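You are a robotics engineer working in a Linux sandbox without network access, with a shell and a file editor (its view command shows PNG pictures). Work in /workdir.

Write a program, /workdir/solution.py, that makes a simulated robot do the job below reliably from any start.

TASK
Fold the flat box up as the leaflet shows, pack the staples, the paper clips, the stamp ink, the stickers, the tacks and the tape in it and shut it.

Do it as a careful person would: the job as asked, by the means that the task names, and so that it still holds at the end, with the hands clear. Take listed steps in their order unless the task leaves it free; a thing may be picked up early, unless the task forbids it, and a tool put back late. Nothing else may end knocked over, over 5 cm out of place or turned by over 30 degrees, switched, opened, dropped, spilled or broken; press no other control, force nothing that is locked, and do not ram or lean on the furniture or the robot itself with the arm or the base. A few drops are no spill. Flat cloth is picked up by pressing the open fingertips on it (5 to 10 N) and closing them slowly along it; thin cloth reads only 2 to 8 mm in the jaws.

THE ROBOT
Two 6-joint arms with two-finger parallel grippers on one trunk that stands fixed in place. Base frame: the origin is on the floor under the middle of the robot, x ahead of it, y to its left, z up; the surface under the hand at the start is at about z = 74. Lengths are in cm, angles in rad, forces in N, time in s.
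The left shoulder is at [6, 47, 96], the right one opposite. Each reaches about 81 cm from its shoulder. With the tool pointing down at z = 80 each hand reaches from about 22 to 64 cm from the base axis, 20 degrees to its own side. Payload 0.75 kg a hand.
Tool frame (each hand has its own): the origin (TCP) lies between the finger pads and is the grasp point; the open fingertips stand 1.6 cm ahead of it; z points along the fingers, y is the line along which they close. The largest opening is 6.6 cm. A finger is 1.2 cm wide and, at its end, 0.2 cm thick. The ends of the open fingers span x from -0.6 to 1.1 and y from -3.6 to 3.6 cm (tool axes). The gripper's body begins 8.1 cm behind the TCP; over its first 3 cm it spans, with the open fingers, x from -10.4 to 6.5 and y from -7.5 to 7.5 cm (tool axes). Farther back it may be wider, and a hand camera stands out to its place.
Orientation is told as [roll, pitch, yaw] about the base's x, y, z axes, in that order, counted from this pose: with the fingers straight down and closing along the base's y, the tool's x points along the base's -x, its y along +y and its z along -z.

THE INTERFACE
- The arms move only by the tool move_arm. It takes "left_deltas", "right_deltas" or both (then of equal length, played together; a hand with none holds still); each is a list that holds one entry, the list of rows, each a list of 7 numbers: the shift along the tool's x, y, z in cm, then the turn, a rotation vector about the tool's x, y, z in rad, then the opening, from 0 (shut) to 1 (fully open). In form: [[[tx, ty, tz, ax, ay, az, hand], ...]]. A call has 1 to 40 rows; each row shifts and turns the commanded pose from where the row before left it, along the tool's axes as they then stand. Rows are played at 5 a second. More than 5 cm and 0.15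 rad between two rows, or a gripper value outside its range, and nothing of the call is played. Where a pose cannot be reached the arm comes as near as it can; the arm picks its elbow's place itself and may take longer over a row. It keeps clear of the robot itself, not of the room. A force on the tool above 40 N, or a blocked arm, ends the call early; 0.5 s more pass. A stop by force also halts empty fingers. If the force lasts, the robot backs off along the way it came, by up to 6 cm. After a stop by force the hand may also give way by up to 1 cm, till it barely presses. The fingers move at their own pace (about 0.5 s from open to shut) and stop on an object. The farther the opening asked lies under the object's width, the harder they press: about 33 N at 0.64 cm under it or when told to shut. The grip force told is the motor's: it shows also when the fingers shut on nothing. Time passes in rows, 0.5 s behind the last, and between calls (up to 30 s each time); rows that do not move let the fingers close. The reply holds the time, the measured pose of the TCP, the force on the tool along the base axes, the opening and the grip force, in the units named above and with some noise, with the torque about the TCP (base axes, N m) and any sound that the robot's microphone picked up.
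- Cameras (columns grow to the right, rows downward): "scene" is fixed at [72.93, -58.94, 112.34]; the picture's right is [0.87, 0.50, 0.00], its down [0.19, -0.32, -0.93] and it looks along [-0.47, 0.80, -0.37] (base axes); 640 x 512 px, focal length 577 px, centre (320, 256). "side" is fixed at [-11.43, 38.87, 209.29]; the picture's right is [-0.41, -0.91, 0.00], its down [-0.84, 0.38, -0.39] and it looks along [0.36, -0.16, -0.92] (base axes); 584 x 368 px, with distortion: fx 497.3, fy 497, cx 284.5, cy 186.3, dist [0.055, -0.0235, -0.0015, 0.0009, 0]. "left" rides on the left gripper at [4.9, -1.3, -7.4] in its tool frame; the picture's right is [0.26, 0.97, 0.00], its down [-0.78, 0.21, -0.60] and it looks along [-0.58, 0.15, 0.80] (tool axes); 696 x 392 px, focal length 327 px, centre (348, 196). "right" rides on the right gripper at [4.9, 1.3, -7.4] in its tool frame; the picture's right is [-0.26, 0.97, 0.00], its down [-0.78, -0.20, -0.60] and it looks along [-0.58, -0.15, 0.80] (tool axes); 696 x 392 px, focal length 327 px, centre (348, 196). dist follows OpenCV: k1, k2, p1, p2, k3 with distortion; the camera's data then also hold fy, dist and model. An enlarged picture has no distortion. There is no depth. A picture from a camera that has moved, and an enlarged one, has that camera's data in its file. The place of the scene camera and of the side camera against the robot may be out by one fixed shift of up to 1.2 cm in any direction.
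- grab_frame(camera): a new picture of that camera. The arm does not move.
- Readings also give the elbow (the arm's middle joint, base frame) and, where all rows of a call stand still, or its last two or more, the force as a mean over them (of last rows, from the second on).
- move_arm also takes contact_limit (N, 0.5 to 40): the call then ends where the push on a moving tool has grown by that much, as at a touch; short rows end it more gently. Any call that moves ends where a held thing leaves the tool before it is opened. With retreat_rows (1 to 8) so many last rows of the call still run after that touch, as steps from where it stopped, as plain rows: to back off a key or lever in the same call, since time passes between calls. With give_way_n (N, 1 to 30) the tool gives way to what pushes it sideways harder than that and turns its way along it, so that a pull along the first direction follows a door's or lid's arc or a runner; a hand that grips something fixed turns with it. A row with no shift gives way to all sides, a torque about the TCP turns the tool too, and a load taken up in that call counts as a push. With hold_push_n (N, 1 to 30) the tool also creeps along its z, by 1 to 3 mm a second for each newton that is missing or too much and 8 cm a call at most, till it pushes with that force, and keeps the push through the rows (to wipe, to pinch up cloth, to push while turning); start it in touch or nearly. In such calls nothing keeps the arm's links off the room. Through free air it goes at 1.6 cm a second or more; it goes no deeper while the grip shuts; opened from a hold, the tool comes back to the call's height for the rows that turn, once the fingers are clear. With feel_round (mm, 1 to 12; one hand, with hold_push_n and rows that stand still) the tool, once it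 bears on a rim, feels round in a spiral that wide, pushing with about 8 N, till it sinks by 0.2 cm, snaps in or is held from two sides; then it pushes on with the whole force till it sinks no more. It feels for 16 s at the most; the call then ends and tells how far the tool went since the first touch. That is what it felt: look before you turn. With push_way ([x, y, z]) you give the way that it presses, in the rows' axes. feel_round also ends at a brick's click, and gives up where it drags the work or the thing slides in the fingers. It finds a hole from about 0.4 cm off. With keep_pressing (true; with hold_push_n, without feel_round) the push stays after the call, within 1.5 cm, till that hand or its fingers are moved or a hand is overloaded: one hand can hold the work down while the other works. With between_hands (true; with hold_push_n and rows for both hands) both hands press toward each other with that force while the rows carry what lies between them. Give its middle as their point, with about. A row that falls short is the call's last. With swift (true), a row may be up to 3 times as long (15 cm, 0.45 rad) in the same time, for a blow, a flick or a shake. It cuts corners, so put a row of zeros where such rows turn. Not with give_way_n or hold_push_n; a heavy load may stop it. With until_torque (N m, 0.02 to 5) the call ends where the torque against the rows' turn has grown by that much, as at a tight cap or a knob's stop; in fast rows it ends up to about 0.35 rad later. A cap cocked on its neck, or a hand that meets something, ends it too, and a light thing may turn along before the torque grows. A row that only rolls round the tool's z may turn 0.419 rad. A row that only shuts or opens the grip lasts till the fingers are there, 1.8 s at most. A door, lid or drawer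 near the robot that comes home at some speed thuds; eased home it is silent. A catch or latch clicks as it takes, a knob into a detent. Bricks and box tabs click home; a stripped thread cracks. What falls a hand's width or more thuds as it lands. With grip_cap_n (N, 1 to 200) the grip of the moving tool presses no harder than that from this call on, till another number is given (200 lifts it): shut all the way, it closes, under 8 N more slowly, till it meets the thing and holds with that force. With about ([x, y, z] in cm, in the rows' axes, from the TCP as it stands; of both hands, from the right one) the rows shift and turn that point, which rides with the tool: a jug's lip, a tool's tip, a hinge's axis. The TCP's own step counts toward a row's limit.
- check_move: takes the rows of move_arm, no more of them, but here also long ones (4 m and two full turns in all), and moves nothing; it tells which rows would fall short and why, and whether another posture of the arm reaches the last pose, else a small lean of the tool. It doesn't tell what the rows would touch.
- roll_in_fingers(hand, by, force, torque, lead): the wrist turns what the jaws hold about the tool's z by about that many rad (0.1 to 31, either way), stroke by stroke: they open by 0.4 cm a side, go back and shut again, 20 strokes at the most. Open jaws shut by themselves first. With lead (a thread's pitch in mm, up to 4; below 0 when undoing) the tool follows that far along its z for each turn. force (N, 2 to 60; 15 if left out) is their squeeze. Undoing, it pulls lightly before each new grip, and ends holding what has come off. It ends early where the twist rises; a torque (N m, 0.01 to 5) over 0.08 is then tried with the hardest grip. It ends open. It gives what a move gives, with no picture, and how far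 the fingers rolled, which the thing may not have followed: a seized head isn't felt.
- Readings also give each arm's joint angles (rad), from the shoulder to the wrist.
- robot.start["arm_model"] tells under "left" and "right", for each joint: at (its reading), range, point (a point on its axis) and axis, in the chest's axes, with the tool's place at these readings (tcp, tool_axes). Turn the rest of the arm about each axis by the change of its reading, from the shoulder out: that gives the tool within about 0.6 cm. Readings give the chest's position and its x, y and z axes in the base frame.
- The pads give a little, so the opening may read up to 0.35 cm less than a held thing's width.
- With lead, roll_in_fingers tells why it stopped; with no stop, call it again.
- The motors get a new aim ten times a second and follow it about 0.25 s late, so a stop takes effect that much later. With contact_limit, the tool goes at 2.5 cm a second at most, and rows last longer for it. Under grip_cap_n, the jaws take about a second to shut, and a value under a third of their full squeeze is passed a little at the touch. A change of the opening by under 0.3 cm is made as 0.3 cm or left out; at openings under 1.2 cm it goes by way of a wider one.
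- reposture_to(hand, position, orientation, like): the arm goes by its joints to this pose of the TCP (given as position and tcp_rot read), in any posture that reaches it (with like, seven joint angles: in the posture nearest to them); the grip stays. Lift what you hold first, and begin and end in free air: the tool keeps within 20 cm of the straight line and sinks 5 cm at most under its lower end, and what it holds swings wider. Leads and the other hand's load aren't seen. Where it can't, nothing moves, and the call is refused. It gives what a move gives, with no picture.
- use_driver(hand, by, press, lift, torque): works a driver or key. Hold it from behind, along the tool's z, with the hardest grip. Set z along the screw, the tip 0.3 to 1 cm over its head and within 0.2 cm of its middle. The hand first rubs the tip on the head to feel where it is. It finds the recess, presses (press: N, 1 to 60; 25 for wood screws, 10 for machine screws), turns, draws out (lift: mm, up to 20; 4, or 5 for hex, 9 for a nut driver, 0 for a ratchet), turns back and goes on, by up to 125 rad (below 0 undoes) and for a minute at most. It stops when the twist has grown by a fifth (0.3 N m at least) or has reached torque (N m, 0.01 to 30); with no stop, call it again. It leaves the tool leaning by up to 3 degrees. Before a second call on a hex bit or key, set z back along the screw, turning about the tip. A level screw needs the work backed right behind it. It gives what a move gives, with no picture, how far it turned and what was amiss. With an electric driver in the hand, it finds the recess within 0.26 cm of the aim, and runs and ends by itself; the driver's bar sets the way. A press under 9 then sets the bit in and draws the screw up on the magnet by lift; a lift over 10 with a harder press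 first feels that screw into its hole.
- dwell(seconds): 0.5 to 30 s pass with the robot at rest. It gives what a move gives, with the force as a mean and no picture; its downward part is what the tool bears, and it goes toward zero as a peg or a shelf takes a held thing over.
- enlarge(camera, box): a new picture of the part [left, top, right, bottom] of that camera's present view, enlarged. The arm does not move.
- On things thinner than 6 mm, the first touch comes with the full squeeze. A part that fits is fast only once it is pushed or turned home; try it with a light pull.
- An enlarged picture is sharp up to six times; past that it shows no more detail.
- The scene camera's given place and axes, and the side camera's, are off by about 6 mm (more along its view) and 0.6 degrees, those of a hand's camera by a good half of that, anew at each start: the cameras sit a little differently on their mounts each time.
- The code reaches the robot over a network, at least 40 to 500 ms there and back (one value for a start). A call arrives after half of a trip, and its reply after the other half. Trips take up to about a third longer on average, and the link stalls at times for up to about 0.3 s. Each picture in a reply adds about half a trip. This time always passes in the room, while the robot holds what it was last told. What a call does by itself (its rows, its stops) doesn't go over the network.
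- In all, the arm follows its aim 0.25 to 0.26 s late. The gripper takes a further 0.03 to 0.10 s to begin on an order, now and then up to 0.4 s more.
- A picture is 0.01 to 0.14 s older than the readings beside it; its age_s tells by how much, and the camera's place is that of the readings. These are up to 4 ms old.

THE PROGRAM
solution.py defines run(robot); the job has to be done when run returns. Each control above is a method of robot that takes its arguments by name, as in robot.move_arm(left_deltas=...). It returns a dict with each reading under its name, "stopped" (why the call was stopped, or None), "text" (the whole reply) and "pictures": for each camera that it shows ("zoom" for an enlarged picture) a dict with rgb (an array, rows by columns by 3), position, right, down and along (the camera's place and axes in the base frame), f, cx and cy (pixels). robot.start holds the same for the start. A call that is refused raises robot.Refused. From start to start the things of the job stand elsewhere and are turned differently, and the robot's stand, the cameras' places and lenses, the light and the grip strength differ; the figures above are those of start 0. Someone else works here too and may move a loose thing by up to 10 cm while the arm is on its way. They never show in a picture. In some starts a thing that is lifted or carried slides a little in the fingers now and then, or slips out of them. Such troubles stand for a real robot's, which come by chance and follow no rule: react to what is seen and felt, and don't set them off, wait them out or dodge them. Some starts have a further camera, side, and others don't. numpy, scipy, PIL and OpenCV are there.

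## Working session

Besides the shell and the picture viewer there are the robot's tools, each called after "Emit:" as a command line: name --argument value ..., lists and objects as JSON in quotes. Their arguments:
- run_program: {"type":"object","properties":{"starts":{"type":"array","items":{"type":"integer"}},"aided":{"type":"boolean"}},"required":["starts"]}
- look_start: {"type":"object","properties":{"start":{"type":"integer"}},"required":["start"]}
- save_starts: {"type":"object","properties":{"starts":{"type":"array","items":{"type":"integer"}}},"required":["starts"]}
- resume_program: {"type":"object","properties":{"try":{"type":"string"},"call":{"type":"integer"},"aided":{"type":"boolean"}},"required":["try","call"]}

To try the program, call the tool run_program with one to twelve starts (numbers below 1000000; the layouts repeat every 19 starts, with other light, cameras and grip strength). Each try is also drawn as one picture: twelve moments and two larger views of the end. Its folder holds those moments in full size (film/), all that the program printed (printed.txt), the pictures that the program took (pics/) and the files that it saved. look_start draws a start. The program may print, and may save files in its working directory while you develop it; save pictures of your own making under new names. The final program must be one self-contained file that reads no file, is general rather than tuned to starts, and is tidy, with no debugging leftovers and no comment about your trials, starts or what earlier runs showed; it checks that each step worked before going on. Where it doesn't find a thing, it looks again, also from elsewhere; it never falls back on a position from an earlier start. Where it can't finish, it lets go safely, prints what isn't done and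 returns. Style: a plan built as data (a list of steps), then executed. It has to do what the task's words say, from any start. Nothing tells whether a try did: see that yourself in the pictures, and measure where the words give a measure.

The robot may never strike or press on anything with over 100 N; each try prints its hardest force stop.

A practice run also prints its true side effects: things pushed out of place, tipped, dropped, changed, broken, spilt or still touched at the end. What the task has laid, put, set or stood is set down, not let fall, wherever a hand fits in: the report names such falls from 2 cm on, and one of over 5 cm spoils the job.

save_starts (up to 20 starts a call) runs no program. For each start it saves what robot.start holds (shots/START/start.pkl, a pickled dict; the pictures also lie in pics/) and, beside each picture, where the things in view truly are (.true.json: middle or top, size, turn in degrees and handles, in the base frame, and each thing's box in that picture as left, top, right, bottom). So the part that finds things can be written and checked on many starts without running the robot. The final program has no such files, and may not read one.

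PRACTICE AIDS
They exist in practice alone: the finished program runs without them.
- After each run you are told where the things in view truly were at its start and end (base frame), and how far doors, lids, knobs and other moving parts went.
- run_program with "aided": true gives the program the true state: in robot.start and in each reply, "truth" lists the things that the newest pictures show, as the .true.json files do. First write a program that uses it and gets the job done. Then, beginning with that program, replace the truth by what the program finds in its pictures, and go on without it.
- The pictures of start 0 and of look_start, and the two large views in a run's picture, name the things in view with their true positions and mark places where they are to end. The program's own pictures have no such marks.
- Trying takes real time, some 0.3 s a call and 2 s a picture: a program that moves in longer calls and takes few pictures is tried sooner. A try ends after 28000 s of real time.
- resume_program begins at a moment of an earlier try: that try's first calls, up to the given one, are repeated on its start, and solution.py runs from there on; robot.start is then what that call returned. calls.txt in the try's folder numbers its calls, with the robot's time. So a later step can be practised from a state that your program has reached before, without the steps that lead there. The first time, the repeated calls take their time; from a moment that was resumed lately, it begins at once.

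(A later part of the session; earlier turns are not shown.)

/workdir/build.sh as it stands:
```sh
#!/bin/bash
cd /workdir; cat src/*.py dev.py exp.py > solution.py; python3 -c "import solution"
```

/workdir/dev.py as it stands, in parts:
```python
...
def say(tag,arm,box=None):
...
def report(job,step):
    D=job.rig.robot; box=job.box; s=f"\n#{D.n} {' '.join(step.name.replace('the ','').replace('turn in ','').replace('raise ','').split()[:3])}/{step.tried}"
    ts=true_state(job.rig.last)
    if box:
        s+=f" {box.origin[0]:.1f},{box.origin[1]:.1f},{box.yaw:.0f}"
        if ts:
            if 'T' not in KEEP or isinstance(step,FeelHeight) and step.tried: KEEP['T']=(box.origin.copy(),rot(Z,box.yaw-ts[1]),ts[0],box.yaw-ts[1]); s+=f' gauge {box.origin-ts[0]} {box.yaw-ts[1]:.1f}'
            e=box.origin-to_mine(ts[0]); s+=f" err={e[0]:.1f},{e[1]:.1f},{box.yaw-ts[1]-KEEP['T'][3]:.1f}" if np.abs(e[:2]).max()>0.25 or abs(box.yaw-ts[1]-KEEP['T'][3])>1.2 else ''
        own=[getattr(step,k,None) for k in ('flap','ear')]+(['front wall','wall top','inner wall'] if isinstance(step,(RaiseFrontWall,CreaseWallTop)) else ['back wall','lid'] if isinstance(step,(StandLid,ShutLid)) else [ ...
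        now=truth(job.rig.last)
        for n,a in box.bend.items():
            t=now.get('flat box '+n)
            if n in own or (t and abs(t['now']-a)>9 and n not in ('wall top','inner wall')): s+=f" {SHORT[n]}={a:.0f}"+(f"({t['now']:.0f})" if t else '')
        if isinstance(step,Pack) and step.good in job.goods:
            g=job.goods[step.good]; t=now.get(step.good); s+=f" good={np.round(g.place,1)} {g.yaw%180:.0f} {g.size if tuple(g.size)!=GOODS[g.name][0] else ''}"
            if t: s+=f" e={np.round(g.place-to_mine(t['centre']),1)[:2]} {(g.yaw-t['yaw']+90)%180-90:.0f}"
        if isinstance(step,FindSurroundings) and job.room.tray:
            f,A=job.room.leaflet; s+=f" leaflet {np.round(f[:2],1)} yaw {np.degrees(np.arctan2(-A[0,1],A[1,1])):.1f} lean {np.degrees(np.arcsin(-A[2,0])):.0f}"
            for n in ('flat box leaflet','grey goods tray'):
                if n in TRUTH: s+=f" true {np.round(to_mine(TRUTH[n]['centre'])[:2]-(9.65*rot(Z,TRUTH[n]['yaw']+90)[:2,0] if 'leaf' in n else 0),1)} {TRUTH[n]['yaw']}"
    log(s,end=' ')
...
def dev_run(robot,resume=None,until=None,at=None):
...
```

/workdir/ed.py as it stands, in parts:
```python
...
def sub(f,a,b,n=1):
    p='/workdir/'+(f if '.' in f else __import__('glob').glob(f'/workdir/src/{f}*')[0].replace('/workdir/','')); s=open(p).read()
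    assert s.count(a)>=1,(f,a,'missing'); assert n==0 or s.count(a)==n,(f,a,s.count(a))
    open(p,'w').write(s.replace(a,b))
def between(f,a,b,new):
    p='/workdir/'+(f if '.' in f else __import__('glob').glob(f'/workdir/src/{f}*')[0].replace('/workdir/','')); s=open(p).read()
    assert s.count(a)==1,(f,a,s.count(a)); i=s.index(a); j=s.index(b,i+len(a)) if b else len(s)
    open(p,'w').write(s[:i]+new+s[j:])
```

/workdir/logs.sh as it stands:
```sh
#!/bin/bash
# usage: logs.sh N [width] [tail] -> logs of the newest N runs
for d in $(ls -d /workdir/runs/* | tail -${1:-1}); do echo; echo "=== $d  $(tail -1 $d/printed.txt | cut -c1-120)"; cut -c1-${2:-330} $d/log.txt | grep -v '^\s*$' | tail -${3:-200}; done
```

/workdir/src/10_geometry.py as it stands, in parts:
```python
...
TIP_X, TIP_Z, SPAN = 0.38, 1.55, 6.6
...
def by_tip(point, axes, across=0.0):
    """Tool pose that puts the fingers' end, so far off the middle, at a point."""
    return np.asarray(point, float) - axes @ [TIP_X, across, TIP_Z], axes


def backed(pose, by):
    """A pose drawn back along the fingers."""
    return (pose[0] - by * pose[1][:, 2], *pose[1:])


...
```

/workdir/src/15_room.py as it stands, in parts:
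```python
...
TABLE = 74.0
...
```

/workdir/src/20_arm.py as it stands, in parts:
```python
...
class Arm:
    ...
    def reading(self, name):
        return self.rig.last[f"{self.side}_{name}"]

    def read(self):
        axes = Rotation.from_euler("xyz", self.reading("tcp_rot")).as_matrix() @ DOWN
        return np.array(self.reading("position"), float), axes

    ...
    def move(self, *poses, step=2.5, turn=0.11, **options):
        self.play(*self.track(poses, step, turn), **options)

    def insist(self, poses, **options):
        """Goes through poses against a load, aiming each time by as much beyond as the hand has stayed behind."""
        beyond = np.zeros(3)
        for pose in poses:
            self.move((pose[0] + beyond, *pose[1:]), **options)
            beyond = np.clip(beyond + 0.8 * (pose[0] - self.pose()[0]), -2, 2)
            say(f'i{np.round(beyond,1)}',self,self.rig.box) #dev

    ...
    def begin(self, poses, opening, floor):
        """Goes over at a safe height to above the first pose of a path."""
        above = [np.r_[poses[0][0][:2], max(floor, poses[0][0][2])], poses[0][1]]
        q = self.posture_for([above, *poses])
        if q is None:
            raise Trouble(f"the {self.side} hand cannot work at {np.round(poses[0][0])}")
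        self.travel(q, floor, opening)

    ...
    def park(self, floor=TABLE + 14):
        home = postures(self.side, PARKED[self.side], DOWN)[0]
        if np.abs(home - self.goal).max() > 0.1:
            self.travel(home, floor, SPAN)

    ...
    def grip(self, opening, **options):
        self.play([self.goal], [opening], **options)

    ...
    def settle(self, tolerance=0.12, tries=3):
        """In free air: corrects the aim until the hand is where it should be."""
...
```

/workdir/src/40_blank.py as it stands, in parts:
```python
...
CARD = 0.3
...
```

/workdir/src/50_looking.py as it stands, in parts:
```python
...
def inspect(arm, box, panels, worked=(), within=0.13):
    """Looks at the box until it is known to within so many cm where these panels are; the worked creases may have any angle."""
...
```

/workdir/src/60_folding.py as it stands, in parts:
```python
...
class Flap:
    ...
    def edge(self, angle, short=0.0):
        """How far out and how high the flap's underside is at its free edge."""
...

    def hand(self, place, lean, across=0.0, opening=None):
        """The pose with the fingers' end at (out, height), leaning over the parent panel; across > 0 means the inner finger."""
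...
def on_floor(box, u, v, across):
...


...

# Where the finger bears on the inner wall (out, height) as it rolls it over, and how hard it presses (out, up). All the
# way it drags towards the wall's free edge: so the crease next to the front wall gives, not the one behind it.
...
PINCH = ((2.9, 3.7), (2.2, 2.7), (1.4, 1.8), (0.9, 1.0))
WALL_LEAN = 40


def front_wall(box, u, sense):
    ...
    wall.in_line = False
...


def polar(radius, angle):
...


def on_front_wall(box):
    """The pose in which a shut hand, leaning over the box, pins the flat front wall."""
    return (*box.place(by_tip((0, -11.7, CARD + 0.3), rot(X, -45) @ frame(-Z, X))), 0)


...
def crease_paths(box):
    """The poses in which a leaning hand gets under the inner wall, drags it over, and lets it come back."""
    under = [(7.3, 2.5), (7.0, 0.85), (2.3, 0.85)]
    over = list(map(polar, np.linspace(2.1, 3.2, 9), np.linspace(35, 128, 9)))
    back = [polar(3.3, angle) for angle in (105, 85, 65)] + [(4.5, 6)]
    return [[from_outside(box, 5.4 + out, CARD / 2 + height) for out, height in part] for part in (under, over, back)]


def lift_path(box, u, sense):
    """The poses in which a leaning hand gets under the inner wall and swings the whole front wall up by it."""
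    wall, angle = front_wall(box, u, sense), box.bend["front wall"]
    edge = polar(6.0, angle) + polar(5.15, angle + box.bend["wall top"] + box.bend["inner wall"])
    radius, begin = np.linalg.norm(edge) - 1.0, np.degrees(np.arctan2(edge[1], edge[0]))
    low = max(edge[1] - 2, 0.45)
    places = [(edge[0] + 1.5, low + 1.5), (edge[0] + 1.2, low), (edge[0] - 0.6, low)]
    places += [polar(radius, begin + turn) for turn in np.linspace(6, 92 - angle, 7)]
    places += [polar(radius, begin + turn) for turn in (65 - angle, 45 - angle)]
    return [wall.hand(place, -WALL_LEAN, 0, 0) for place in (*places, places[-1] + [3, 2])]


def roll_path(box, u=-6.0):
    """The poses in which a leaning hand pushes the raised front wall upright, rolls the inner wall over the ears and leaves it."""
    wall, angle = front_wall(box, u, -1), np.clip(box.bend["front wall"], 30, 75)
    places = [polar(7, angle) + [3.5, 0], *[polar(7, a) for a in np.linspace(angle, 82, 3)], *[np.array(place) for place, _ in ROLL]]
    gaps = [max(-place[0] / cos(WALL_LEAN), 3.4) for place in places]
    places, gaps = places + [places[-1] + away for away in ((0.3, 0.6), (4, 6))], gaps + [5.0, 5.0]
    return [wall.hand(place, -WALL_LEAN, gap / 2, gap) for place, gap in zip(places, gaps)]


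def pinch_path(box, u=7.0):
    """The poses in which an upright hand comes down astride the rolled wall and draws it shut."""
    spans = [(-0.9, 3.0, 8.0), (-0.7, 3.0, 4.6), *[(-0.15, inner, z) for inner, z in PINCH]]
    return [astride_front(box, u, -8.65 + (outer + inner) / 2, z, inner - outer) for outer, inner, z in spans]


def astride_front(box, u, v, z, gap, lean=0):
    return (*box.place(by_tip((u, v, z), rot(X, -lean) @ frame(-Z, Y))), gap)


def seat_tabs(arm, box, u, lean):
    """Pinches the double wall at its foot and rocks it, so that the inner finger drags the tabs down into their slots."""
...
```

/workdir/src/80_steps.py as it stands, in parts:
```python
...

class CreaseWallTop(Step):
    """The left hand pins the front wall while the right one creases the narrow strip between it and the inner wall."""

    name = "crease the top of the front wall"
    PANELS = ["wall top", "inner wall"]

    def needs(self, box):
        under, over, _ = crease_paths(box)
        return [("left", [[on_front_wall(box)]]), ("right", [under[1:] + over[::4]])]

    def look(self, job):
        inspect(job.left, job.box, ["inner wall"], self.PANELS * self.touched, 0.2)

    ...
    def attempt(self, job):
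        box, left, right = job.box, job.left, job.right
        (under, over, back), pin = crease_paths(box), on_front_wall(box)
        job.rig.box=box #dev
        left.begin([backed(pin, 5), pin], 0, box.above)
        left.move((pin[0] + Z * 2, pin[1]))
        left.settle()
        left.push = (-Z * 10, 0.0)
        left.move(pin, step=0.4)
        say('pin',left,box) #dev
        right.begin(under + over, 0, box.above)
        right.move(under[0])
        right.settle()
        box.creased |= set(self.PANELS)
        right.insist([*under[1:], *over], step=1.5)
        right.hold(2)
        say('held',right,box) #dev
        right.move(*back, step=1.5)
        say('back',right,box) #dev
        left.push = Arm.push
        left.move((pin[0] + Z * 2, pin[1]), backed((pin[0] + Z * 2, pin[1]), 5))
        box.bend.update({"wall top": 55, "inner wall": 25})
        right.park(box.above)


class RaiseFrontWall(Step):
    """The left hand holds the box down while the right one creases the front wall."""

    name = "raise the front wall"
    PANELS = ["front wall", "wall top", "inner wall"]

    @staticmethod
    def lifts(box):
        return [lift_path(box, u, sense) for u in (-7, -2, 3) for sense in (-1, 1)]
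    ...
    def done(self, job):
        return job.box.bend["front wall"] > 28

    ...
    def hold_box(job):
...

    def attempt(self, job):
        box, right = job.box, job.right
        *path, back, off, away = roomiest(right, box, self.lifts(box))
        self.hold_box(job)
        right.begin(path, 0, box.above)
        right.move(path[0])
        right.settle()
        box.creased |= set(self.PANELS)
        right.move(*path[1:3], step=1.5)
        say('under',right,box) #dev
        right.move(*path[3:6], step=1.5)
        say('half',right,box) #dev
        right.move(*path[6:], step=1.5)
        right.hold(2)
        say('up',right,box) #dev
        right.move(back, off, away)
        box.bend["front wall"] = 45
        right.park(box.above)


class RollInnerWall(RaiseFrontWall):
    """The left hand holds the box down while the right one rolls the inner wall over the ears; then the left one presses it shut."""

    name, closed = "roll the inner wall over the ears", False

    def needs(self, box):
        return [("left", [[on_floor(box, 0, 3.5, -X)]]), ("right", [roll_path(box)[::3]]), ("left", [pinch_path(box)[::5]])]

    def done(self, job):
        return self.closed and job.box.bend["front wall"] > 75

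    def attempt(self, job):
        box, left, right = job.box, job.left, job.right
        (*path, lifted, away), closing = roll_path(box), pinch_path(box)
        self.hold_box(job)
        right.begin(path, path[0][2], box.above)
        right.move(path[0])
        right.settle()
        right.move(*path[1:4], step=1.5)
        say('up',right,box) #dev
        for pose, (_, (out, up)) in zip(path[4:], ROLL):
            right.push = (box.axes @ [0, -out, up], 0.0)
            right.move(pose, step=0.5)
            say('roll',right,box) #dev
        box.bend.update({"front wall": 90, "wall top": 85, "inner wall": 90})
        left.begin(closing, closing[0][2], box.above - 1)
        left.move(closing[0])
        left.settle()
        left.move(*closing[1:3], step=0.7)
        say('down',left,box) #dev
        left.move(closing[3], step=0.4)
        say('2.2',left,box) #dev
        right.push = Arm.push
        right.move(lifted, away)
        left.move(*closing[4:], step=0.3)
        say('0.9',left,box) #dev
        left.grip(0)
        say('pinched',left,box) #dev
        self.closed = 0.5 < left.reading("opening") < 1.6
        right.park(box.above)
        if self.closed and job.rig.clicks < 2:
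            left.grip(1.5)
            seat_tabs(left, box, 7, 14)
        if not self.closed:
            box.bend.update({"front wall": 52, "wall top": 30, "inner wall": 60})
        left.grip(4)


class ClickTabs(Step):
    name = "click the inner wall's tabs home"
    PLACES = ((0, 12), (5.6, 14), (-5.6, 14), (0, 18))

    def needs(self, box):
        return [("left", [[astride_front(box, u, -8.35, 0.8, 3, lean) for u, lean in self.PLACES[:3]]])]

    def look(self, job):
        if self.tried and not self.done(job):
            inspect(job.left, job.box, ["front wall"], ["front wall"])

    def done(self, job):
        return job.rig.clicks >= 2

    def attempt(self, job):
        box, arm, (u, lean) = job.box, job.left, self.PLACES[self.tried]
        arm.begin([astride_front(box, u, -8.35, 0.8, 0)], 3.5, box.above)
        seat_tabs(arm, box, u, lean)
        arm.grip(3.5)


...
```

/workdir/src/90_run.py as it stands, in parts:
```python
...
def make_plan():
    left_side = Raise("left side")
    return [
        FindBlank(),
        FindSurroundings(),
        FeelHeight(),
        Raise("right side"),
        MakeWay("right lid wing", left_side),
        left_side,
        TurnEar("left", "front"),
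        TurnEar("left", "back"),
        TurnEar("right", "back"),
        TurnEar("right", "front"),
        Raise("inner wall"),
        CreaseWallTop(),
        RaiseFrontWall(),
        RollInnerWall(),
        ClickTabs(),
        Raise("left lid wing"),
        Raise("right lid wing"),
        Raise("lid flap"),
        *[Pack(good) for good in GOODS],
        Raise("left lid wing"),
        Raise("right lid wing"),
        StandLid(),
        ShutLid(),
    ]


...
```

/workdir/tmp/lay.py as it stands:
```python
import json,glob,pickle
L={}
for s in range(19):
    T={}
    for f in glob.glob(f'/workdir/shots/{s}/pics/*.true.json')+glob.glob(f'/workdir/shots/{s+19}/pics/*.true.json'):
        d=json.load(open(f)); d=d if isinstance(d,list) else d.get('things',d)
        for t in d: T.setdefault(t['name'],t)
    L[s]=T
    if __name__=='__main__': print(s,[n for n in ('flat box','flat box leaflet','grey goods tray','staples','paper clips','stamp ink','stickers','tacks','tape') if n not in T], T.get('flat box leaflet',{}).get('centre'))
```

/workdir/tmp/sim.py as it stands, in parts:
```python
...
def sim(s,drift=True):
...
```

```bash
cd /workdir && cp -r src src_bak4 && cat ed.py && grep -n "def roomiest" -A12 src/75_placing.py && cat > e_.py <<'EOF'
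from ed import *
between('60','# Where the finger bears on the inner wall','WALL_LEAN = 40','''# How far inside the front wall and how high the pinching finger drags the inner wall down to it. It slides towards
# the wall's free edge all the way: so the crease next to the front wall gives, not only the one behind it.
PINCH = ((2.9, 3.7), (2.3, 2.7), (1.5, 1.8), (0.9, 0.9))
''')
sub('60',"by_tip((0, -11.7, CARD + 0.3)","by_tip((0, -11.4, CARD + 0.3)")
sub('60',"""    under = [(7.3, 2.5), (7.0, 0.85), (2.3, 0.85)]
    over = list(map(polar, np.linspace(2.1, 3.2, 9), np.linspace(35, 128, 9)))""","""    under = [(7.3, 3.0), (7.0, 1.4), (4.0, 1.4), (2.0, 1.4)]
    over = list(map(polar, np.linspace(2.1, 3.3, 9), np.linspace(48, 132, 9)))""")
sub('60',"""    low = max(edge[1] - 2, 0.45)
""","""    low = max(edge[1] - 1.4, 0.7)
""")
sub('60',"""np.linspace(6, 92 - angle, 7)]
    places += [polar(radius, begin + turn) for turn in (65 - angle, 45 - angle)]""","""np.linspace(6, 57 - angle, 5)]
    places += [polar(radius, begin + turn) for turn in (35 - angle, 18 - angle)]""")
between('60','def roll_path(','def pinch_path(','''def roll_paths(box, u=-6.0):
    """The poses in which one finger of a leaning hand pushes the front wall upright, the other one rolls the inner wall, and they leave."""
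    wall, angle = front_wall(box, u, -1), np.clip(box.bend["front wall"], 15, 70)
    under = polar(4.6, angle) + polar(0.5, angle - 90) + [0, CARD / 2]
    lift = [under + [3.5, 1], under + [3, 0], under, *map(polar, np.linspace(4.5, 3.7, 6), np.linspace(angle + 6, 86, 6))]
    parts = [(place, SPAN) for place in lift], [((0.25, z), 4.2) for z in (3.6, 2.7, 1.9)], [((0.5, 2.5), SPAN), ((4, 7), SPAN)]
    return [[wall.hand(place, -WALL_LEAN, -gap / 2, gap) for place, gap in part] for part in parts]


''')
sub('60',"[(-0.9, 3.0, 8.0), (-0.7, 3.0, 4.6), ","[(-1.6, 3.0, 8.0), (-1.6, 3.0, 4.8), ")
sub('80','''[("right", [roll_path(box)[::3]])'''[1:-1],'''("right", [lift[2::3] + roll[::2]]'''[0:],) if False else None
between('80','class RollInnerWall(','class ClickTabs(','''class RollInnerWall(RaiseFrontWall):
    """The left hand holds the box down while the right one rolls the inner wall over the ears; then the left one presses it shut."""

    name = "roll the inner wall over the ears"

    def needs(self, box):
        lift, roll, _ = roll_paths(box)
        return [("left", [[on_floor(box, 0, 3.5, -X)]]), ("right", [lift[2::3] + roll[::2]]), ("left", [pinch_path(box)[::5]])]

    def done(self, job):
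        return job.rig.clicks > 0 and job.box.bend["front wall"] > 75

    def attempt(self, job):
        box, left, right = job.box, job.left, job.right
        (lift, roll, leave), closing = roll_paths(box), pinch_path(box)
        job.rig.box=box #dev
        self.hold_box(job)
        right.begin(lift + roll, SPAN, box.above)
        right.move(lift[0])
        right.settle()
        right.insist(lift[1:] + roll, step=1.5)
        left.begin(closing, closing[0][2], TABLE + 10)
        say('over',right,box) #dev
        left.move(closing[0])
        left.settle()
        left.move(*closing[1:3], step=0.7)
        say('down',left,box) #dev
        left.move(closing[3], step=0.4)
        say('2.3',left,box) #dev
        right.move(*leave)
        left.move(*closing[4:], step=0.3)
        say('0.9',left,box) #dev
        left.grip(0)
        say('pinched',left,box) #dev
        right.park(box.above)
        for u, lean in SEATS:
            if job.rig.clicks < 2 and 0.5 < left.reading("opening") < 1.6:
                left.grip(1.5)
                seat_tabs(left, box, u, lean)
        left.grip(4)
        box.bend.update(zip(self.PANELS, (90, 85, 95) if job.rig.clicks else (50, 45, 55)))


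''')
sub('60',"WALL_LEAN = 40\n","SEATS = ((6, 12), (0, 14), (-5.6, 14), (0, 18))  # Where along the wall it is rocked, and by how much.\nWALL_LEAN = 40\n")
sub('80','''    PLACES = ((0, 12), (5.6, 14), (-5.6, 14), (0, 18))
''','')
sub('80','self.PLACES[:3]','SEATS[:3]')
sub('80','self.PLACES[self.tried]','SEATS[self.tried]')
sub('80','''return job.box.bend["front wall"] > 28''','''return job.box.bend["front wall"] > 13''')
sub('80','''        box.bend["front wall"] = 45
''','''        box.bend["front wall"] = 22
''')
sub('80','''        left.begin([backed(pin, 5), pin], 0, box.above)
        left.move((pin[0] + Z * 2, pin[1]))
''','''        left.begin([backed(pin, 5), pin], 0, box.above)
        left.move(backed(pin, 8), backed(pin, 3))
''')
sub('80','''        left.move((pin[0] + Z * 2, pin[1]), backed((pin[0] + Z * 2, pin[1]), 5))
        box.bend.update({"wall top": 55, "inner wall": 25})''','''        left.move(backed(pin, 8))
        box.bend.update({"wall top": 46, "inner wall": 30})''')
sub('80',"under[1:] + over[::4]","under[1::2] + over[::4]")
sub('80','''inspect(job.left, job.box, ["inner wall"], self.PANELS * self.touched, 0.2)''','''inspect(job.left, job.box, ["inner wall"], ["front wall", *self.PANELS] * self.touched, 0.2)''')
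sub('90','''        CreaseWallTop(),
        RaiseFrontWall(),
''','''        RaiseFrontWall(),
        CreaseWallTop(),
''')
EOF
python3 e_.py && cat > exp.py <<'EOF'
def run(robot):
    RollInnerWall.tries=2
    dev_run(robot, resume=("099_start11",303), at="raise the front wall", until=lambda step: step.name=="raise the left lid wing")
EOF
./build.sh && cat tmp/sim.py | head -70
```

```text
import sys,re
def sub(f,a,b,n=1):
    p='/workdir/'+(f if '.' in f else __import__('glob').glob(f'/workdir/src/{f}*')[0].replace('/workdir/','')); s=open(p).read()
    assert s.count(a)>=1,(f,a,'missing'); assert n==0 or s.count(a)==n,(f,a,s.count(a))
    open(p,'w').write(s.replace(a,b))
def between(f,a,b,new):
    p='/workdir/'+(f if '.' in f else __import__('glob').glob(f'/workdir/src/{f}*')[0].replace('/workdir/','')); s=open(p).read()
    assert s.count(a)==1,(f,a,s.count(a)); i=s.index(a); j=s.index(b,i+len(a)) if b else len(s)
    open(p,'w').write(s[:i]+new+s[j:])
28:def roomiest(arm, box, paths):
29-    """Of several paths that do the same, the one with the most room that the arm can follow."""
30-    def worth(path):
31-        return min(elbow_room(arm.rig.room, box, [(arm.side, [path])], box.state[None, :3])[0], 2.5) - 0.3 * arm.effort(path)
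32-
33-    return max(paths, key=worth)
34-
35-
36-def workable(rig, needs):
37-    return all(any(rig.arms[side].posture_for(path) is not None for path in paths) for side, paths in needs)
38-
39-
40-def rate_places(room, box, steps, places):
"""Kinematic dry run: no physics, perception replaced by belief."""
import sys; sys.path[:0]=['/workdir','/workdir/tmp']
import solution as S, pickle, time, traceback
from solution import *
from lay import L
OUT=[]
def quiet(*a,**k):
    s=' '.join(map(str,a)).strip()
    if s.startswith(('slide','!!','FAIL')): OUT.append(s)
S.log=quiet; S.tell=lambda *a:''; S.say=lambda *a:None; S.report=lambda *a:None
class Fake:
    class Refused(Exception): pass
    def __init__(s):
        s.start=pickle.load(open('/workdir/shots/11/start.pkl','rb')); s.last=dict(s.start); s.t=0; s.n=0; s.worst={}; s.width=0.3
        s.q={k:np.delete(np.array(s.start[k+'_joint angles']),2) for k in HANDED}; s.o={k:6.6 for k in HANDED}; s.aim={}
    def reply(s,dt):
        s.t+=dt+0.25; s.n+=1; r=dict(s.last,t=s.t,stopped=None,text='')
        for k,q in s.q.items():
            p,A=forward(k,q); r[k+'_position']=p; r[k+'_tcp_rot']=Rotation.from_matrix(A@DOWN).as_euler('xyz'); r[k+'_joint angles']=np.insert(q,2,0); r[k+'_opening']=s.o[k]; r[k+'_contact_force']=[0,0,16]
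        s.last=r; return r
    def move_arm(s,grip_cap_n=200,**a):
        rows={k:a[k+'_deltas'][0] for k in HANDED if k+'_deltas' in a}; n=len(next(iter(rows.values()))); assert 0<n<=40
        for k,R in rows.items():
            arm=s.job.rig.arms[k]
            for r in R: assert np.linalg.norm(r[:3])<=5 and np.linalg.norm(r[3:6])<=0.15 and 0<=r[6]<=1
            s.q[k]=arm.goal; o=R[-1][6]*6.6
            s.o[k]=o+0.9 if grip_cap_n<=10 else s.width if (grip_cap_n==20 and o==0) else max(o,0.8)
        return s.reply(n*0.2+0.5)
    def dwell(s,seconds): return s.reply(seconds)
    def reposture_to(s,**a): return s.reply(0.7)
    def grab_frame(s,camera): return dict(s.reply(0.1),pictures=s.start['pictures'])
_rows=Arm.aims
def rows(arm,path,openings):
    F=arm.rig.robot; other=arm.rig.arms['left' if arm.side=='right' else 'right']
    def body(side,q,o):
        p,A,e,w=links(side,q); return np.r_[hull((p,A,o)),[w,(w+p)/2]]
    ob=body(other.side,other.goal,other.opening)
    for q,o in zip(path,openings):
        b=body(arm.side,q,o); c=arm.rig.room.clearance(b,tray=not isinstance(F.step,Pack)).min(); h=np.linalg.norm(b[:,None]-ob,axis=2).min()-2.5
        for key,v in (('room',c),('hands',h)):
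            if v<0: F.worst[F.step.name,key]=min(F.worst.get((F.step.name,key),0),round(float(v),1))
    return _rows(arm,path,openings)
Arm.aims=rows
def fake_inspect(arm,box,panels,worked=(),within=0,floor=0.0):
    height=max(box.above,floor); t=box.edges()[0][np.isin(OWNER,[list(PANELS).index(n) for n in panels])].mean(0)
    P=stations(arm,[t],(max(29,height-t[2]+14),),height,SLANTS); assert P,'no station'
    arm.travel(min(P,key=lambda q:np.abs(q-arm.goal).max()),height,SPAN)
S.inspect=fake_inspect
def fake_spot(self,job,view): job.rig.robot.width=job.goods[self.good].size[1]; return True
Pack.spot=fake_spot
_take=S.take
def take(arm,pose,width): arm.rig.robot.width=width; _take(arm,pose,width)
S.take=take
_put=S.put
def put(arm,pose,width,floor):
    _put(arm,pose,width,floor); job=arm.rig.robot.job; g=job.goods[arm.rig.robot.step.good]; OUT.append(f'{g.name[:5]}:{arm.side[0]}{np.round(g.place[:2]).astype(int)}')
S.put=put
_ct=ClickTabs.attempt
def ct(self,job): _ct(self,job); job.rig.clicks=2
ClickTabs.attempt=ct
LEAF={14:(49.1,34.9,-5),17:(49.85,31,-3),7:(48.55,15.8,-2),16:(55.65,31,0),11:(60.65,33.3,-3),9:(50.7,33,0),13:(71.5,32.6,1)}
def make(s):
    F=Fake(); job=Job(F); F.job=job; T=L[s]; b=T['flat box']; job.box=box=Box(*b['centre'][:2],74,b['yaw']); room=job.room
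    e=box.edges()[0]; room.leaflet=leaning_board(*LEAF.get(s,(e[:,0].max()+1,box.origin[1]+5,0)),30)
    job.goods={n:Good(n,[*T[n]['centre'][:2],74.4],T[n]['yaw'],GOODS[n][0]) for n in GOODS}
    room.tray=(np.mean([g.place for g in job.goods.values()],0)-Z*0.4,rot(Z,np.median([g.yaw for g in job.goods.values()])))
    corners=[room.tray[0]+room.tray[1][:,:2]@(TRAY_HALF*k) for k in product((1,-1),repeat=2)]+[room.leaflet[0]+k*20*room.leaflet[1][:,1]+12*X for k in (1,-1)]
    room.table=ConvexHull(np.r_[corners,e][:,:2]).equations
    F.step=FindBlank(); job.left.park(); job.right.park()
    return F,job
```

```bash
cd /workdir && python3 - <<'EOF'
s=open('tmp/sim.py').read()
i=s.index('_ct=ClickTabs.attempt'); j=s.index('LEAF={')
s=s[:i]+'''_st=S.seat_tabs
def st(arm,*a): _st(arm,*a); arm.rig.clicks=2
S.seat_tabs=st
'''+s[j:]
open('tmp/sim.py','w').write(s)
EOF
time python3 tmp/sim.py 11 2>&1 | cut -c1-900
```

```text
11: done t=1099 cpu=13 
   feel how high the box lies: touches 6 
   turn in the right front ear: [43. 24. -3.] -> [38. 24. -4.] m0.3 -> 2.8 stapl:r[30  0] stapl:l[43 19] paper:r[30  0] paper:l[32 20] stamp:r[30  0] stamp:l[38 25] stick:r[30  0] stick:l[44 24] tacks:l[32 25] tape:r[31  0] tape:l[38 20] 
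   stand the back wall up with the lid: [38. 22. -4.] -> [40. 13.  2.] m0.5 -> 4.0
   worst {('crease the top of the front wall', 'hands'): -0.7}
real	0m13.587s
user	0m13.240s
sys	0m0.509s
```

Emit:
resume_program --try "099_start11" --call 303 --aided true

```text
start 11: the program ran to its end; ended at 944 s after 176 calls; force stops 1, the hardest at 40 N; side effects: none; picture: runs/103_start11/film.png
truly, at the start (base frame, cm): flat box middle [42.7, 23.6, 74.1], turned -3.0 degrees; staples middle [33.3, -20.1, 75.3], turned -22.0 degrees; flat box inside top [42.7, 23.8, 74.3], turned -3.0 degrees; paper clips middle [41.3, -23.9, 75.4], turned -29.0 degrees; stamp ink middle [36.6, -13.1, 75.7], turned -23.0 degrees; stickers middle [44.6, -16.8, 75.3], turned -27.0 degrees; tacks middle [39.9, -6.0, 75.4], turned -20.0 degrees; tape middle [47.9, -9.7, 75.3], turned -28.0 degrees; grey goods tray middle [40.6, -14.9, 74.6], turned -25.0 degrees; flat box left front ear middle [29.3, 13.0, 74.1], turned to -0.0 degrees (shut 90.0, open 0.0); flat box inner wall middle [41.8, 6.4, 74.1], turned to -0.0 degrees (shut 90.0, open 0.0); flat box wall top middle [41.9, 9.3, 74.1], turned to -0.0 degrees (shut 90.0, open 0.0); flat box front wall middle [42.1, 12.3, 74.1], turned to -0.0 degrees (shut 90.0, open 0.0); flat box left side middle [29.9, 24.3, 74.1], turned to 0.0 degrees (shut 90.0, open 0.0); flat box right front ear middle [54.9, 11.7, 74.1], turned to -0.0 degrees (shut 90.0, open 0.0); flat box left back ear middle [30.5, 35.5, 74.1], turned to 0.0 degrees (shut 90.0, open 0.0)
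truly, at the end (base frame, cm): flat box middle [39.5, 23.8, 74.2], turned -4.0 degrees; staples middle [33.3, -20.1, 75.3], turned -22.0 degrees; flat box inside top [39.5, 23.9, 74.3], turned -4.0 degrees; paper clips middle [41.3, -23.9, 75.4], turned -29.0 degrees; stamp ink middle [36.6, -13.1, 75.7], turned -23.0 degrees; stickers middle [44.6, -16.8, 75.3], turned -27.0 degrees; tacks middle [39.9, -6.0, 75.4], turned -20.0 degrees; tape middle [47.9, -9.7, 75.3], turned -28.0 degrees; flat box left back ear middle [32.9, 32.9, 76.9], turned to 83.7 degrees (shut 90.0, open 0.0); flat box left lid wing middle [29.4, 47.0, 74.2], turned to 0.8 degrees (shut 90.0, open 0.0); flat box back wall middle [40.3, 35.1, 74.2], turned to -0.7 degrees (shut 90.0, open 0.0); flat box lid middle [41.1, 45.8, 74.1], turned to 0.5 degrees (shut 90.0, open 0.0); flat box left side middle [29.4, 24.5, 76.8], turned to 89.7 degrees (shut 90.0, open 0.0); flat box right back ear middle [47.4, 31.8, 77.0], turned to 84.1 degrees (shut 90.0, open 0.0); grey goods tray middle [40.6, -14.9, 74.6], turned -25.0 degrees; flat box lid flap middle [41.8, 56.2, 74.2], turned to 0.9 degrees (shut 90.0, open 0.0)
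truly, parts that move: flat box left front ear turns from 90 (shut) to 0 (open) degrees: -0 at the start, -0 to 102.9 on the way, 85.9 at the end; flat box inner wall turns from 90 (shut) to 0 (open) degrees: -0 at the start, -0 to 122.7 on the way, 71.4 at the end; flat box wall top turns from 90 (shut) to 0 (open) degrees: -0 at the start, -5.9 to 26.7 on the way, 1.3 at the end; flat box front wall turns from 90 (shut) to 0 (open) degrees: -0 at the start, -0.1 to 85 on the way, 31.9 at the end; flat box left side turns from 90 (shut) to 0 (open) degrees: 0 at the start, 0 to 91.2 on the way, 89.7 at the end; flat box right front ear turns from 90 (shut) to 0 (open) degrees: -0 at the start, -0 to 89.7 on the way, 84.8 at the end; flat box left back ear turns from 90 (shut) to 0 (open) degrees: 0 at the start, 0 to 84.5 on the way, 83.7 at the end; flat box right side turns from 90 (shut) to 0 (open) degrees: 90.8 at the start, 87.6 to 91.2 on the way, 87.6 at the end
```

```bash
cd /workdir && grep -v '^\s*$' runs/103_start11/log.txt | cut -c1-150 | head -80
```

```text
 @303 .
#305 front wall/0 42.8,37.3,-5 FW=0(-0) WT=0(4) IW=22(20) 
  slide [42.84 37.32 -4.76] -> [39.5 23.  -9. ] margin -inf -> 2.7
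.
#316 front wall/0 39.4,23.1,-10 FW=0(0) WT=0(4) IW=22(20) 
   under -19.0,0.5 F=-2,1 o=0.0  IW=20 LBE=84 RBE=85 WT=4 LS=90 RS=89 
   half -16.6,5.8 F=-1,-4 o=0.0  IW=34 WT=12 LFE=86 FW=17 
   up -12.9,8.7 F=-5,0 o=0.0  IW=39 FW=41 ..
#336 front wall/1 39.2,23.1,-10 FW=19(19) WT=8(5) IW=21(22)  @336 
#336 crease top of/0 39.2,23.1,-10 FW=19(19) WT=8(5) IW=21(22) 
   pin -10.8,0.7 F=8,17 o=0.0 db=0.4,-1.3,1 FW=2 WT=5 RFE=85 IW=22 
   i[-0.2  0.  -0.2] -21.4,1.5 F=-2,2 o=0.0 db=0.5,-1.4,1  
   i[-0.9  1.1  0.2] -19.6,0.7 F=-19,8 o=0.0 db=0.6,-0.5,1 WT=1 
   i[-1.3  0.8 -0.1] -16.0,1.6 F=-6,1 o=0.0 db=0.0,1.1,1 IW=38 WT=13 
   i[-1.5  0.8 -0.2] -15.7,1.4 F=-8,4 o=0.0 db=0.0,1.1,1  
   i[-1.6  1.   0.1] -15.7,1.4 F=-2,-3 o=0.0 db=0.0,1.1,1  
   i[-1.5  1.1  0.3] -15.4,1.8 F=-3,-4 o=0.0 db=0.0,1.0,1 IW=44 WT=17 
   i[-1.3  1.1  0.4] -14.9,2.3 F=-6,-2 o=0.0 db=0.1,1.0,1 IW=49 
   i[-1.2  1.2  0.6] -14.6,2.2 F=-10,-0 o=0.0 db=0.1,1.0,1 IW=52 WT=22 
   i[-1.4  1.3  0.5] -13.9,2.8 F=-8,3 o=0.0 db=0.1,1.0,1 IW=65 WT=27 
   i[-1.2  0.8 -0.1] -12.8,3.3 F=-7,3 o=0.0 db=0.1,1.0,1 IW=86 
   i[-0.8  0.4 -0.4] -12.3,3.0 F=-4,6 o=0.0 db=0.1,1.0,1 IW=98 
   i[-0.5  0.  -0.7] -11.8,2.6 F=-3,5 o=0.0 db=0.1,1.0,1 IW=110 WT=23 
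   held -11.8,2.6 F=-4,4 o=0.0 db=0.1,1.0,1  
   back -18.9,6.0 F=2,-1 o=0.0 db=0.2,0.9,1 WT=11 IW=62 .[0.83 0.44].
#372 crease top of/1 39.4,24.2,-3 FW=8(8) WT=1(11) IW=70(62)  @372 
#372 roll inner wall/0 39.4,24.2,-3 FW=8(8) WT=1(11) IW=70(62) 
   i[-0.  -0.  -0.1] -13.6,3.1 F=-3,0 o=6.5  FW=8 
   i[0.  0.2 0.2] -11.0,2.7 F=-5,0 o=6.5  FW=11 
   i[0.  0.3 0.4] -10.5,3.5 F=-6,0 o=6.6  FW=21 
   i[-0.1  0.4  0.6] -9.9,4.2 F=-7,-0 o=6.6  FW=31 
   i[-0.2  0.5  0.7] -9.0,5.1 F=-9,-1 o=6.6  FW=43 
   i[-0.4  0.6  0.7] -8.3,5.6 F=-10,0 o=6.6  FW=54 
   i[-0.7  0.7  0.6] -7.3,6.0 F=-10,1 o=6.6  FW=70 
   i[-0.8  0.6  0.2] -6.3,6.2 F=-10,3 o=6.6  LFE=89 FW=85 
   i[-1.1  1.   0.1] -7.8,5.2 F=-16,6 o=5.4  IW=108 WT=-6 FW=61 
   i[-1.4  1.1  0.1] -7.4,3.9 F=-26,11 o=4.9 db=-0.1,0.5,0 LFE=101 IW=118 WT=2 FW=57 
   i[-1.8  1.  -0.4] -7.1,3.9 F=-23,16 o=4.8 db=0.0,0.7,0  
   over -6.1,3.9 F=-3,5 o=4.8 db=-1.2,2.0,0 LFE=90 RFE=90 
   down -7.5,5.7 F=4,25 o=3.1 db=-0.9,1.8,0  
   2.3 -7.5,5.7 F=11,32 o=2.6 db=-0.6,1.7,1  <<#401 stopped in row 8 (left hand): the force on the tool passed its limit at 40 N >> 
  !! TROUBLE the left hand was stopped on its way
[0.52 0.78][0.29 0.96].[0.98 0.30]
#417 roll inner wall/1 35.2,32.7,-31 FW=13(18) WT=33(2) IW=43(68) 
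  slide [ 35.21  32.73 -31.04] -> [39.25 19.   -3.  ] margin -inf -> 2.6
..
#431 roll inner wall/1 39.6,18.7,-2 err=0.4,0.2,-0.0 FW=13(18) WT=30(2) IW=43(68) 
   i[-0.2 -0.2 -0.3] -13.5,3.4 F=-2,1 o=6.6  IW=68 LFE=86 FW=18 
   i[-0.3 -0.1 -0.5] -10.7,3.2 F=-4,1 o=6.6  LFE=94 
   i[-0.3  0.  -0.2] -10.5,3.4 F=-1,-1 o=6.6  LFE=90 FW=22 
   i[-0.3  0.1 -0.2] -9.8,4.5 F=-1,-4 o=6.6  LFE=86 FW=34 
   i[-0.4  0.2 -0.3] -9.0,5.3 F=-5,-0 o=6.6  FW=46 
   i[-0.5  0.4 -0.1] -8.4,5.4 F=-6,-0 o=6.6  FW=52 
   i[-0.7  0.5 -0.1] -7.4,5.8 F=-8,0 o=6.6  FW=68 
   i[-0.9  0.7 -0.2] -6.6,5.9 F=-11,4 o=6.6  FW=82 
   i[-1.  1. -0.] -7.7,4.7 F=-8,-1 o=5.1 db=-0.1,0.5,0 IW=110 WT=-5 FW=50 
   i[-1.1  1.1  0.4] -7.5,3.5 F=-15,2 o=4.6 db=0.0,0.6,0 IW=121 FW=45 WT=-0 
   i[-1.2  1.2  0.2] -7.4,3.4 F=-13,4 o=4.6 db=0.0,0.6,0  
   over -6.0,4.0 F=-2,0 o=4.6 db=-1.5,2.3,1 FW=42 
   down -7.8,4.9 F=0,12 o=3.1 db=-1.4,2.2,2 LFE=91 
   2.3 -8.0,4.8 F=9,19 o=2.9 db=-1.0,2.0,2  <<#460 stopped in row 5 (left hand): the held thing left the tool>> 
   0.9 -9.8,3.6 F=4,9 o=1.2 db=-1.2,-0.3,48 IW=112 FW=48 WT=7 LFE=87 
   pinched -10.1,3.8 F=-1,10 o=0.6 db=-1.0,-0.4,52 RFE=85 FW=51 WT=4 <<#464 right hand out of reach, : row 4 (row 4: the arm would meet the other arm;
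  !! TROUBLE the right hand was stopped on its way
<<#465 right hand out of reach, : row 1 (row 1: the arm would meet the other arm; short by 2.6 cm and 0.07 rad)>> .[0.78 0.51].
#476 roll inner wall/2 39.3,23.7,-4 FW=28(32) WT=27(1) IW=47(71) 
FAILED roll the inner wall over the ears the right hand was stopped on its way
t 944.0
```

```bash
cd /workdir && cp -r src src_bak5 && cat > e_.py <<'EOF'
from ed import *
between('60','# How far inside the front wall and how high','SEATS = ','''# An open hand's way round the top of the wall and down it: where the outer finger is (out, height), the lean and the gap.
# The inner finger wipes from close by the top, so that both creases up there give and the inner wall's tabs reach the floor.
WIPE = (((1.8, 8.5), 25, 4.4), ((1.5, 4.9), 25, 4.4), ((0.15, 4.9), 25, 4.4), ((0.15, 5.4), 25, 1.8),
        ((0.15, 4.6), 12, 1.7), ((0.15, 3.6), 0, 1.7), ((0.15, 2.2), 0, 1.3), ((0.15, 0.9), 0, 1.3))
''')
between('60','def on_front_wall(','def lift_path(','')
sub('60',"""np.linspace(6, 57 - angle, 5)]
    places += [polar(radius, begin + turn) for turn in (35 - angle, 18 - angle)]""","""np.linspace(6, 92 - angle, 7)]
    places += [polar(radius, begin + turn) for turn in (65 - angle, 45 - angle)]""")
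between('60','def roll_paths(','def astride_front(','''def roll_path(box, u=-7.5):
    """The poses in which a shut hand pushes the raised front wall upright by the inner wall and lays that over, till it is level."""
    wall, angle = front_wall(box, u, -1), np.clip(box.bend["front wall"], 30, 75)
    bend = min(box.bend["wall top"] + box.bend["inner wall"], 105)
    radius = np.interp(bend, (30, 100), (4.2, 2.5))
    states = [*np.linspace((angle, bend, radius), (88, bend + 15, radius), 5),
              *np.linspace((88, bend + 15, radius), (91, max(bend + 20, 97), min(radius, 3.3)), 6)[1:]]
    places = [polar(6.1, a) + polar(r, a + b) + polar(0.3, a + b - 90) for a, b, r in states]
    return [wall.hand(place, -WALL_LEAN, 0, 0) for place in (places[0] + polar(2.5, angle + bend - 90), *places)]


def wipe_path(box, u=7.5):
    wall = front_wall(box, u, 1)
    return [wall.hand(place, -lean, -gap / 2, gap) for place, lean, gap in WIPE]


''')
between('80','class CreaseWallTop(','class RaiseFrontWall(','')
sub('80','''return job.box.bend["front wall"] > 13''','''return job.box.bend["front wall"] > 28''')
sub('80','''        box.bend["front wall"] = 22
''','''        box.bend["front wall"] = 45
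''')
sub('80','''        lift, roll, _ = roll_paths(box)
        return [("left", [[on_floor(box, 0, 3.5, -X)]]), ("right", [lift[2::3] + roll[::2]]), ("left", [pinch_path(box)[::5]])]
''','''        return [("left", [[on_floor(box, 0, 3.5, -X)]]), ("right", [roll_path(box)[::5]]), ("left", [wipe_path(box)[1::3]])]
''')
between('80','        (lift, roll, leave), closing','        for u, lean in SEATS:','''        roll, wipe = roll_path(box), wipe_path(box)
        job.rig.box=box #dev
        self.hold_box(job)
        right.begin(roll, 0, box.above)
        right.move(roll[0])
        right.settle()
        right.insist(roll[1:], step=1.5)
        left.begin(wipe, wipe[0][2], TABLE + 10)
        say('over',right,box) #dev
        left.move(wipe[0])
        left.settle()
        left.move(*wipe[1:3], step=0.7)
        say('beside',left,box) #dev
        left.move(wipe[3], step=0.4)
        say('narrow',left,box) #dev
        for pose in wipe[4:]:
            left.move(pose, step=0.3, turn=0.06)
            say('wipe',left,box) #dev
        right.move(backed(roll[-1], 8))
        left.grip(0)
        say('pinched',left,box) #dev
        right.park(box.above)
''')
sub('90','''        CreaseWallTop(),
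''','')
sub('dev.py','(RaiseFrontWall,CreaseWallTop)','RaiseFrontWall')
EOF
python3 e_.py && ./build.sh && python3 tmp/sim.py 11 2>&1 | cut -c1-600
```

```text
11: done t=1042 cpu=11 
   feel how high the box lies: touches 6 
   turn in the right front ear: [43. 24. -3.] -> [38. 23. -1.] m0.3 -> 2.0 stapl:r[30  0] stapl:l[44 18] paper:r[30  0] paper:l[33 19] stamp:r[30  0] stamp:l[39 24] stick:r[30  0] stick:l[45 23] tacks:l[33 24] tape:r[31  0] tape:l[39 19]
   worst {}
```

Emit:
resume_program --try "099_start11" --call 303 --aided true

```text
start 11: the program ran to its end; ended at 793 s after 90 calls; force stops 0; side effects: flat box left dust is still touched; picture: runs/104_start11/film.png
truly, at the start (base frame, cm): flat box middle [42.7, 23.6, 74.1], turned -3.0 degrees; staples middle [33.3, -20.1, 75.3], turned -22.0 degrees; flat box inside top [42.7, 23.8, 74.3], turned -3.0 degrees; paper clips middle [41.3, -23.9, 75.4], turned -29.0 degrees; stamp ink middle [36.6, -13.1, 75.7], turned -23.0 degrees; stickers middle [44.6, -16.8, 75.3], turned -27.0 degrees; tacks middle [39.9, -6.0, 75.4], turned -20.0 degrees; tape middle [47.9, -9.7, 75.3], turned -28.0 degrees; grey goods tray middle [40.6, -14.9, 74.6], turned -25.0 degrees; flat box left front ear middle [29.3, 13.0, 74.1], turned to -0.0 degrees (shut 90.0, open 0.0); flat box inner wall middle [41.8, 6.4, 74.1], turned to -0.0 degrees (shut 90.0, open 0.0); flat box wall top middle [41.9, 9.3, 74.1], turned to -0.0 degrees (shut 90.0, open 0.0); flat box front wall middle [42.1, 12.3, 74.1], turned to -0.0 degrees (shut 90.0, open 0.0); flat box left side middle [29.9, 24.3, 74.1], turned to 0.0 degrees (shut 90.0, open 0.0); flat box right front ear middle [54.9, 11.7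, 74.1], turned to -0.0 degrees (shut 90.0, open 0.0); flat box left back ear middle [30.5, 35.5, 74.1], turned to 0.0 degrees (shut 90.0, open 0.0)
truly, at the end (base frame, cm): flat box middle [37.8, 31.8, 77.4], turned 17.0 degrees; staples middle [33.3, -20.1, 75.3], turned -22.0 degrees; flat box inside top [37.8, 32.0, 77.6], turned 17.0 degrees; paper clips middle [41.3, -23.9, 75.4], turned -29.0 degrees; stamp ink middle [36.6, -13.1, 75.7], turned -23.0 degrees; stickers middle [44.6, -16.8, 75.3], turned -27.0 degrees; tacks middle [39.9, -6.0, 75.4], turned -20.0 degrees; tape middle [47.9, -9.7, 75.3], turned -28.0 degrees; flat box left back ear middle [29.5, 38.2, 82.6], turned to 84.4 degrees (shut 90.0, open 0.0); flat box left side middle [29.1, 29.1, 83.1], turned to 85.9 degrees (shut 90.0, open 0.0); flat box back wall middle [34.7, 42.7, 77.8], turned to 1.7 degrees (shut 90.0, open 0.0); flat box left lid wing middle [21.0, 50.2, 82.2], turned to 1.7 degrees (shut 90.0, open 0.0); flat box right back ear middle [42.8, 42.2, 78.0], turned to 84.9 degrees (shut 90.0, open 0.0); flat box lid middle [31.8, 53.1, 78.6], turned to 1.3 degrees (shut 90.0, open 0.0); flat box left front ear middle [34.2, 21.6, 82.2], turned to 82.2 degrees (shut 90.0, open 0.0); flat box inner wall middle [43.1, 20.5, 83.3], turned to 61.0 degrees (shut 90.0, open 0.0)
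truly, parts that move: flat box left front ear turns from 90 (shut) to 0 (open) degrees: -0 at the start, -0 to 90.1 on the way, 82.2 at the end; flat box inner wall turns from 90 (shut) to 0 (open) degrees: -0 at the start, -0 to 106.5 on the way, 61 at the end; flat box wall top turns from 90 (shut) to 0 (open) degrees: -0 at the start, -0 to 18.3 on the way, 7.4 at the end; flat box front wall turns from 90 (shut) to 0 (open) degrees: -0 at the start, -0.1 to 90.5 on the way, 42 at the end; flat box left side turns from 90 (shut) to 0 (open) degrees: 0 at the start, 0 to 90.4 on the way, 85.9 at the end; flat box right front ear turns from 90 (shut) to 0 (open) degrees: -0 at the start, -0 to 89.4 on the way, 85.6 at the end; flat box left back ear turns from 90 (shut) to 0 (open) degrees: 0 at the start, 0 to 84.5 on the way, 84.4 at the end; flat box right side turns from 90 (shut) to 0 (open) degrees: 90.8 at the start, 87.8 to 90.8 on the way, 89.2 at the end
```

```bash
cd /workdir && ./logs.sh 1 150 90
```

```text
=== /workdir/runs/104_start11  
 @303 .
#305 front wall/0 42.9,37.3,-5 FW=0(-0) WT=0(4) IW=22(20) 
  slide [42.87 37.27 -4.75] -> [38.5 23.  -1. ] margin -inf -> 2.1
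.
#316 front wall/0 38.5,23.2,-1 err=0.2,0.3,-0.1 FW=0(0) WT=0(4) IW=22(20) 
   under -19.1,0.5 F=-3,1 o=0.0  IW=20 LBE=84 RBE=85 WT=4 LS=90 RS=89 
   half -16.3,6.2 F=-2,-3 o=0.0  IW=34 WT=12 LFE=86 FW=20 
   up -7.0,9.6 F=-4,2 o=0.0  LFE=89 FW=80 ..
#336 front wall/1 38.4,23.3,-2 err=0.1,0.3,-0.2 FW=39(42) WT=1(6) IW=29(22)  @336 
#336 roll inner wall/0 38.4,23.3,-2 err=0.1,0.3,-0.2 FW=39(42) WT=1(6) IW=29(22) 
   i[0.  0.  0.1] -15.2,7.5 F=-3,1 o=0.0  IW=22 WT=6 
   i[-0.1  0.1  0.2] -13.3,8.7 F=-4,1 o=0.0   
   i[-0.2  0.2  0.3] -11.1,9.6 F=-4,0 o=0.0   
   i[-0.2  0.2  0.4] -8.6,9.6 F=-5,1 o=0.0  IW=26 
   i[-0.4  0.4  0.4] -6.4,9.4 F=-7,1 o=0.0  WT=9 FW=90 
   i[-0.5  0.4  0.2] -5.7,9.0 F=-7,2 o=0.0  IW=34 WT=13 
   i[-0.6  0.2 -0.1] -5.2,8.3 F=-7,4 o=0.0  IW=42 WT=17 
   i[-0.7 -0.  -0.6] -4.9,7.9 F=-1,5 o=0.0  IW=49 
   i[-0.7 -0.2 -0.9] -4.9,7.0 F=2,6 o=0.0  IW=63 
   i[-0.7 -0.3 -0.8] -5.2,5.8 F=2,5 o=0.0  IW=84 
   over -5.3,5.5 F=1,4 o=0.0  RFE=89 IW=90 FW=87 
   beside -6.9,5.8 F=-4,-2 o=4.4  IW=93 
   narrow -8.0,5.8 F=3,2 o=1.9 db=-0.7,0.3,0  
   wipe -8.5,5.9 F=-3,7 o=1.9 db=-0.7,0.3,0 IW=100 FW=83 
   wipe -9.1,6.0 F=-1,15 o=1.9 db=-0.7,0.3,1 IW=104 FW=78 
   wipe -11.1,5.2 F=-5,21 o=1.1 db=-0.5,-0.6,27  
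   wipe -8.4,1.0 F=-1,2 o=1.3 db=-4.0,6.2,32 LFE=86 IW=68 WT=8 RFE=86 FW=40 
   pinched -8.2,0.7 F=1,1 o=0.0 db=-3.5,6.0,23 IW=61 LFE=82 LS=86 [0.55 0.48][0.66 0.29][0.69 0.45][0.70 0.44][0.66 0.47][0.69 0.47]
  !! TROUBLE the box is not seen clearly
[0.72 0.28][0.43 0.32][0.74 0.44][0.66 0.47][0.70 0.62][0.72 0.48]
  !! TROUBLE the box is not seen clearly
FAILED roll the inner wall over the ears the box is not seen clearly
t 792.8
```

```bash
cd /workdir && for n in 097 098; do echo "== $n"; grep -v '^\s*$' runs/${n}_start13/log.txt | grep -n -A16 -m1 'roll inner\|roll the inner' | cut -c1-170; done
```

```text
== 097
== 098
10:#388 roll inner wall/0 44.2,20.0,-2 FW=42(43) WT=5(7) IW=20(20) LFE=71(85) 
11-   up -11.3,5.8 F=-5,2 o=3.4  WT=7 IW=20 FW=78 
12-   roll -9.2,6.1 F=-9,4 o=3.3  LFE=100 WT=13 IW=25 FW=91 
13-   roll -8.6,6.0 F=-11,4 o=3.3  LFE=126 IW=29 FW=96 RS=80 
14-   roll -7.7,5.8 F=-10,5 o=3.4  LFE=149 WT=19 FW=103 LS=71 
15-   roll -7.0,5.2 F=-10,11 o=3.7  LFE=152 WT=34 FW=106 IW=33 LS=68 
16-   roll -6.5,4.6 F=-8,13 o=4.0  LFE=156 WT=42 FW=110 LS=64 
17-   roll -6.3,4.2 F=-3,15 o=4.0  WT=51 LS=58 
18-   down -6.7,4.3 F=0,3 o=3.1  RFE=172 LFE=172 WT=90 IW=28 RS=59 
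19-   2.2 -6.8,4.2 F=10,16 o=2.5  WT=96 IW=22 
20-   0.9 -9.0,4.3 F=5,24 o=1.4 db=0.3,-0.8,0 WT=134 FW=92 IW=12 RS=73 LFE=169 LS=68 
21-   pinched -9.2,4.3 F=2,25 o=1.3 db=0.3,-0.8,0 RFE=169 WT=142 IW=6 <<#420 stopped in row 1 (left hand): the force on the tool passed its limit at 45 N >> 
22-  !! TROUBLE the left hand was stopped on its way
23-..
24-#428 roll inner wall/1 44.0,20.9,-1 FW=61(63) WT=35(83) IW=70(17) LFE=71(113) RFE=78(105) 
25-  slide [43.96 20.95 -1.06] -> [43.5 20.   1. ] margin 0.6 -> 1.0
26-  !! TROUBLE the left hand missed the cardgrep: runs/097_start13/log.txt: No such file or directory
```

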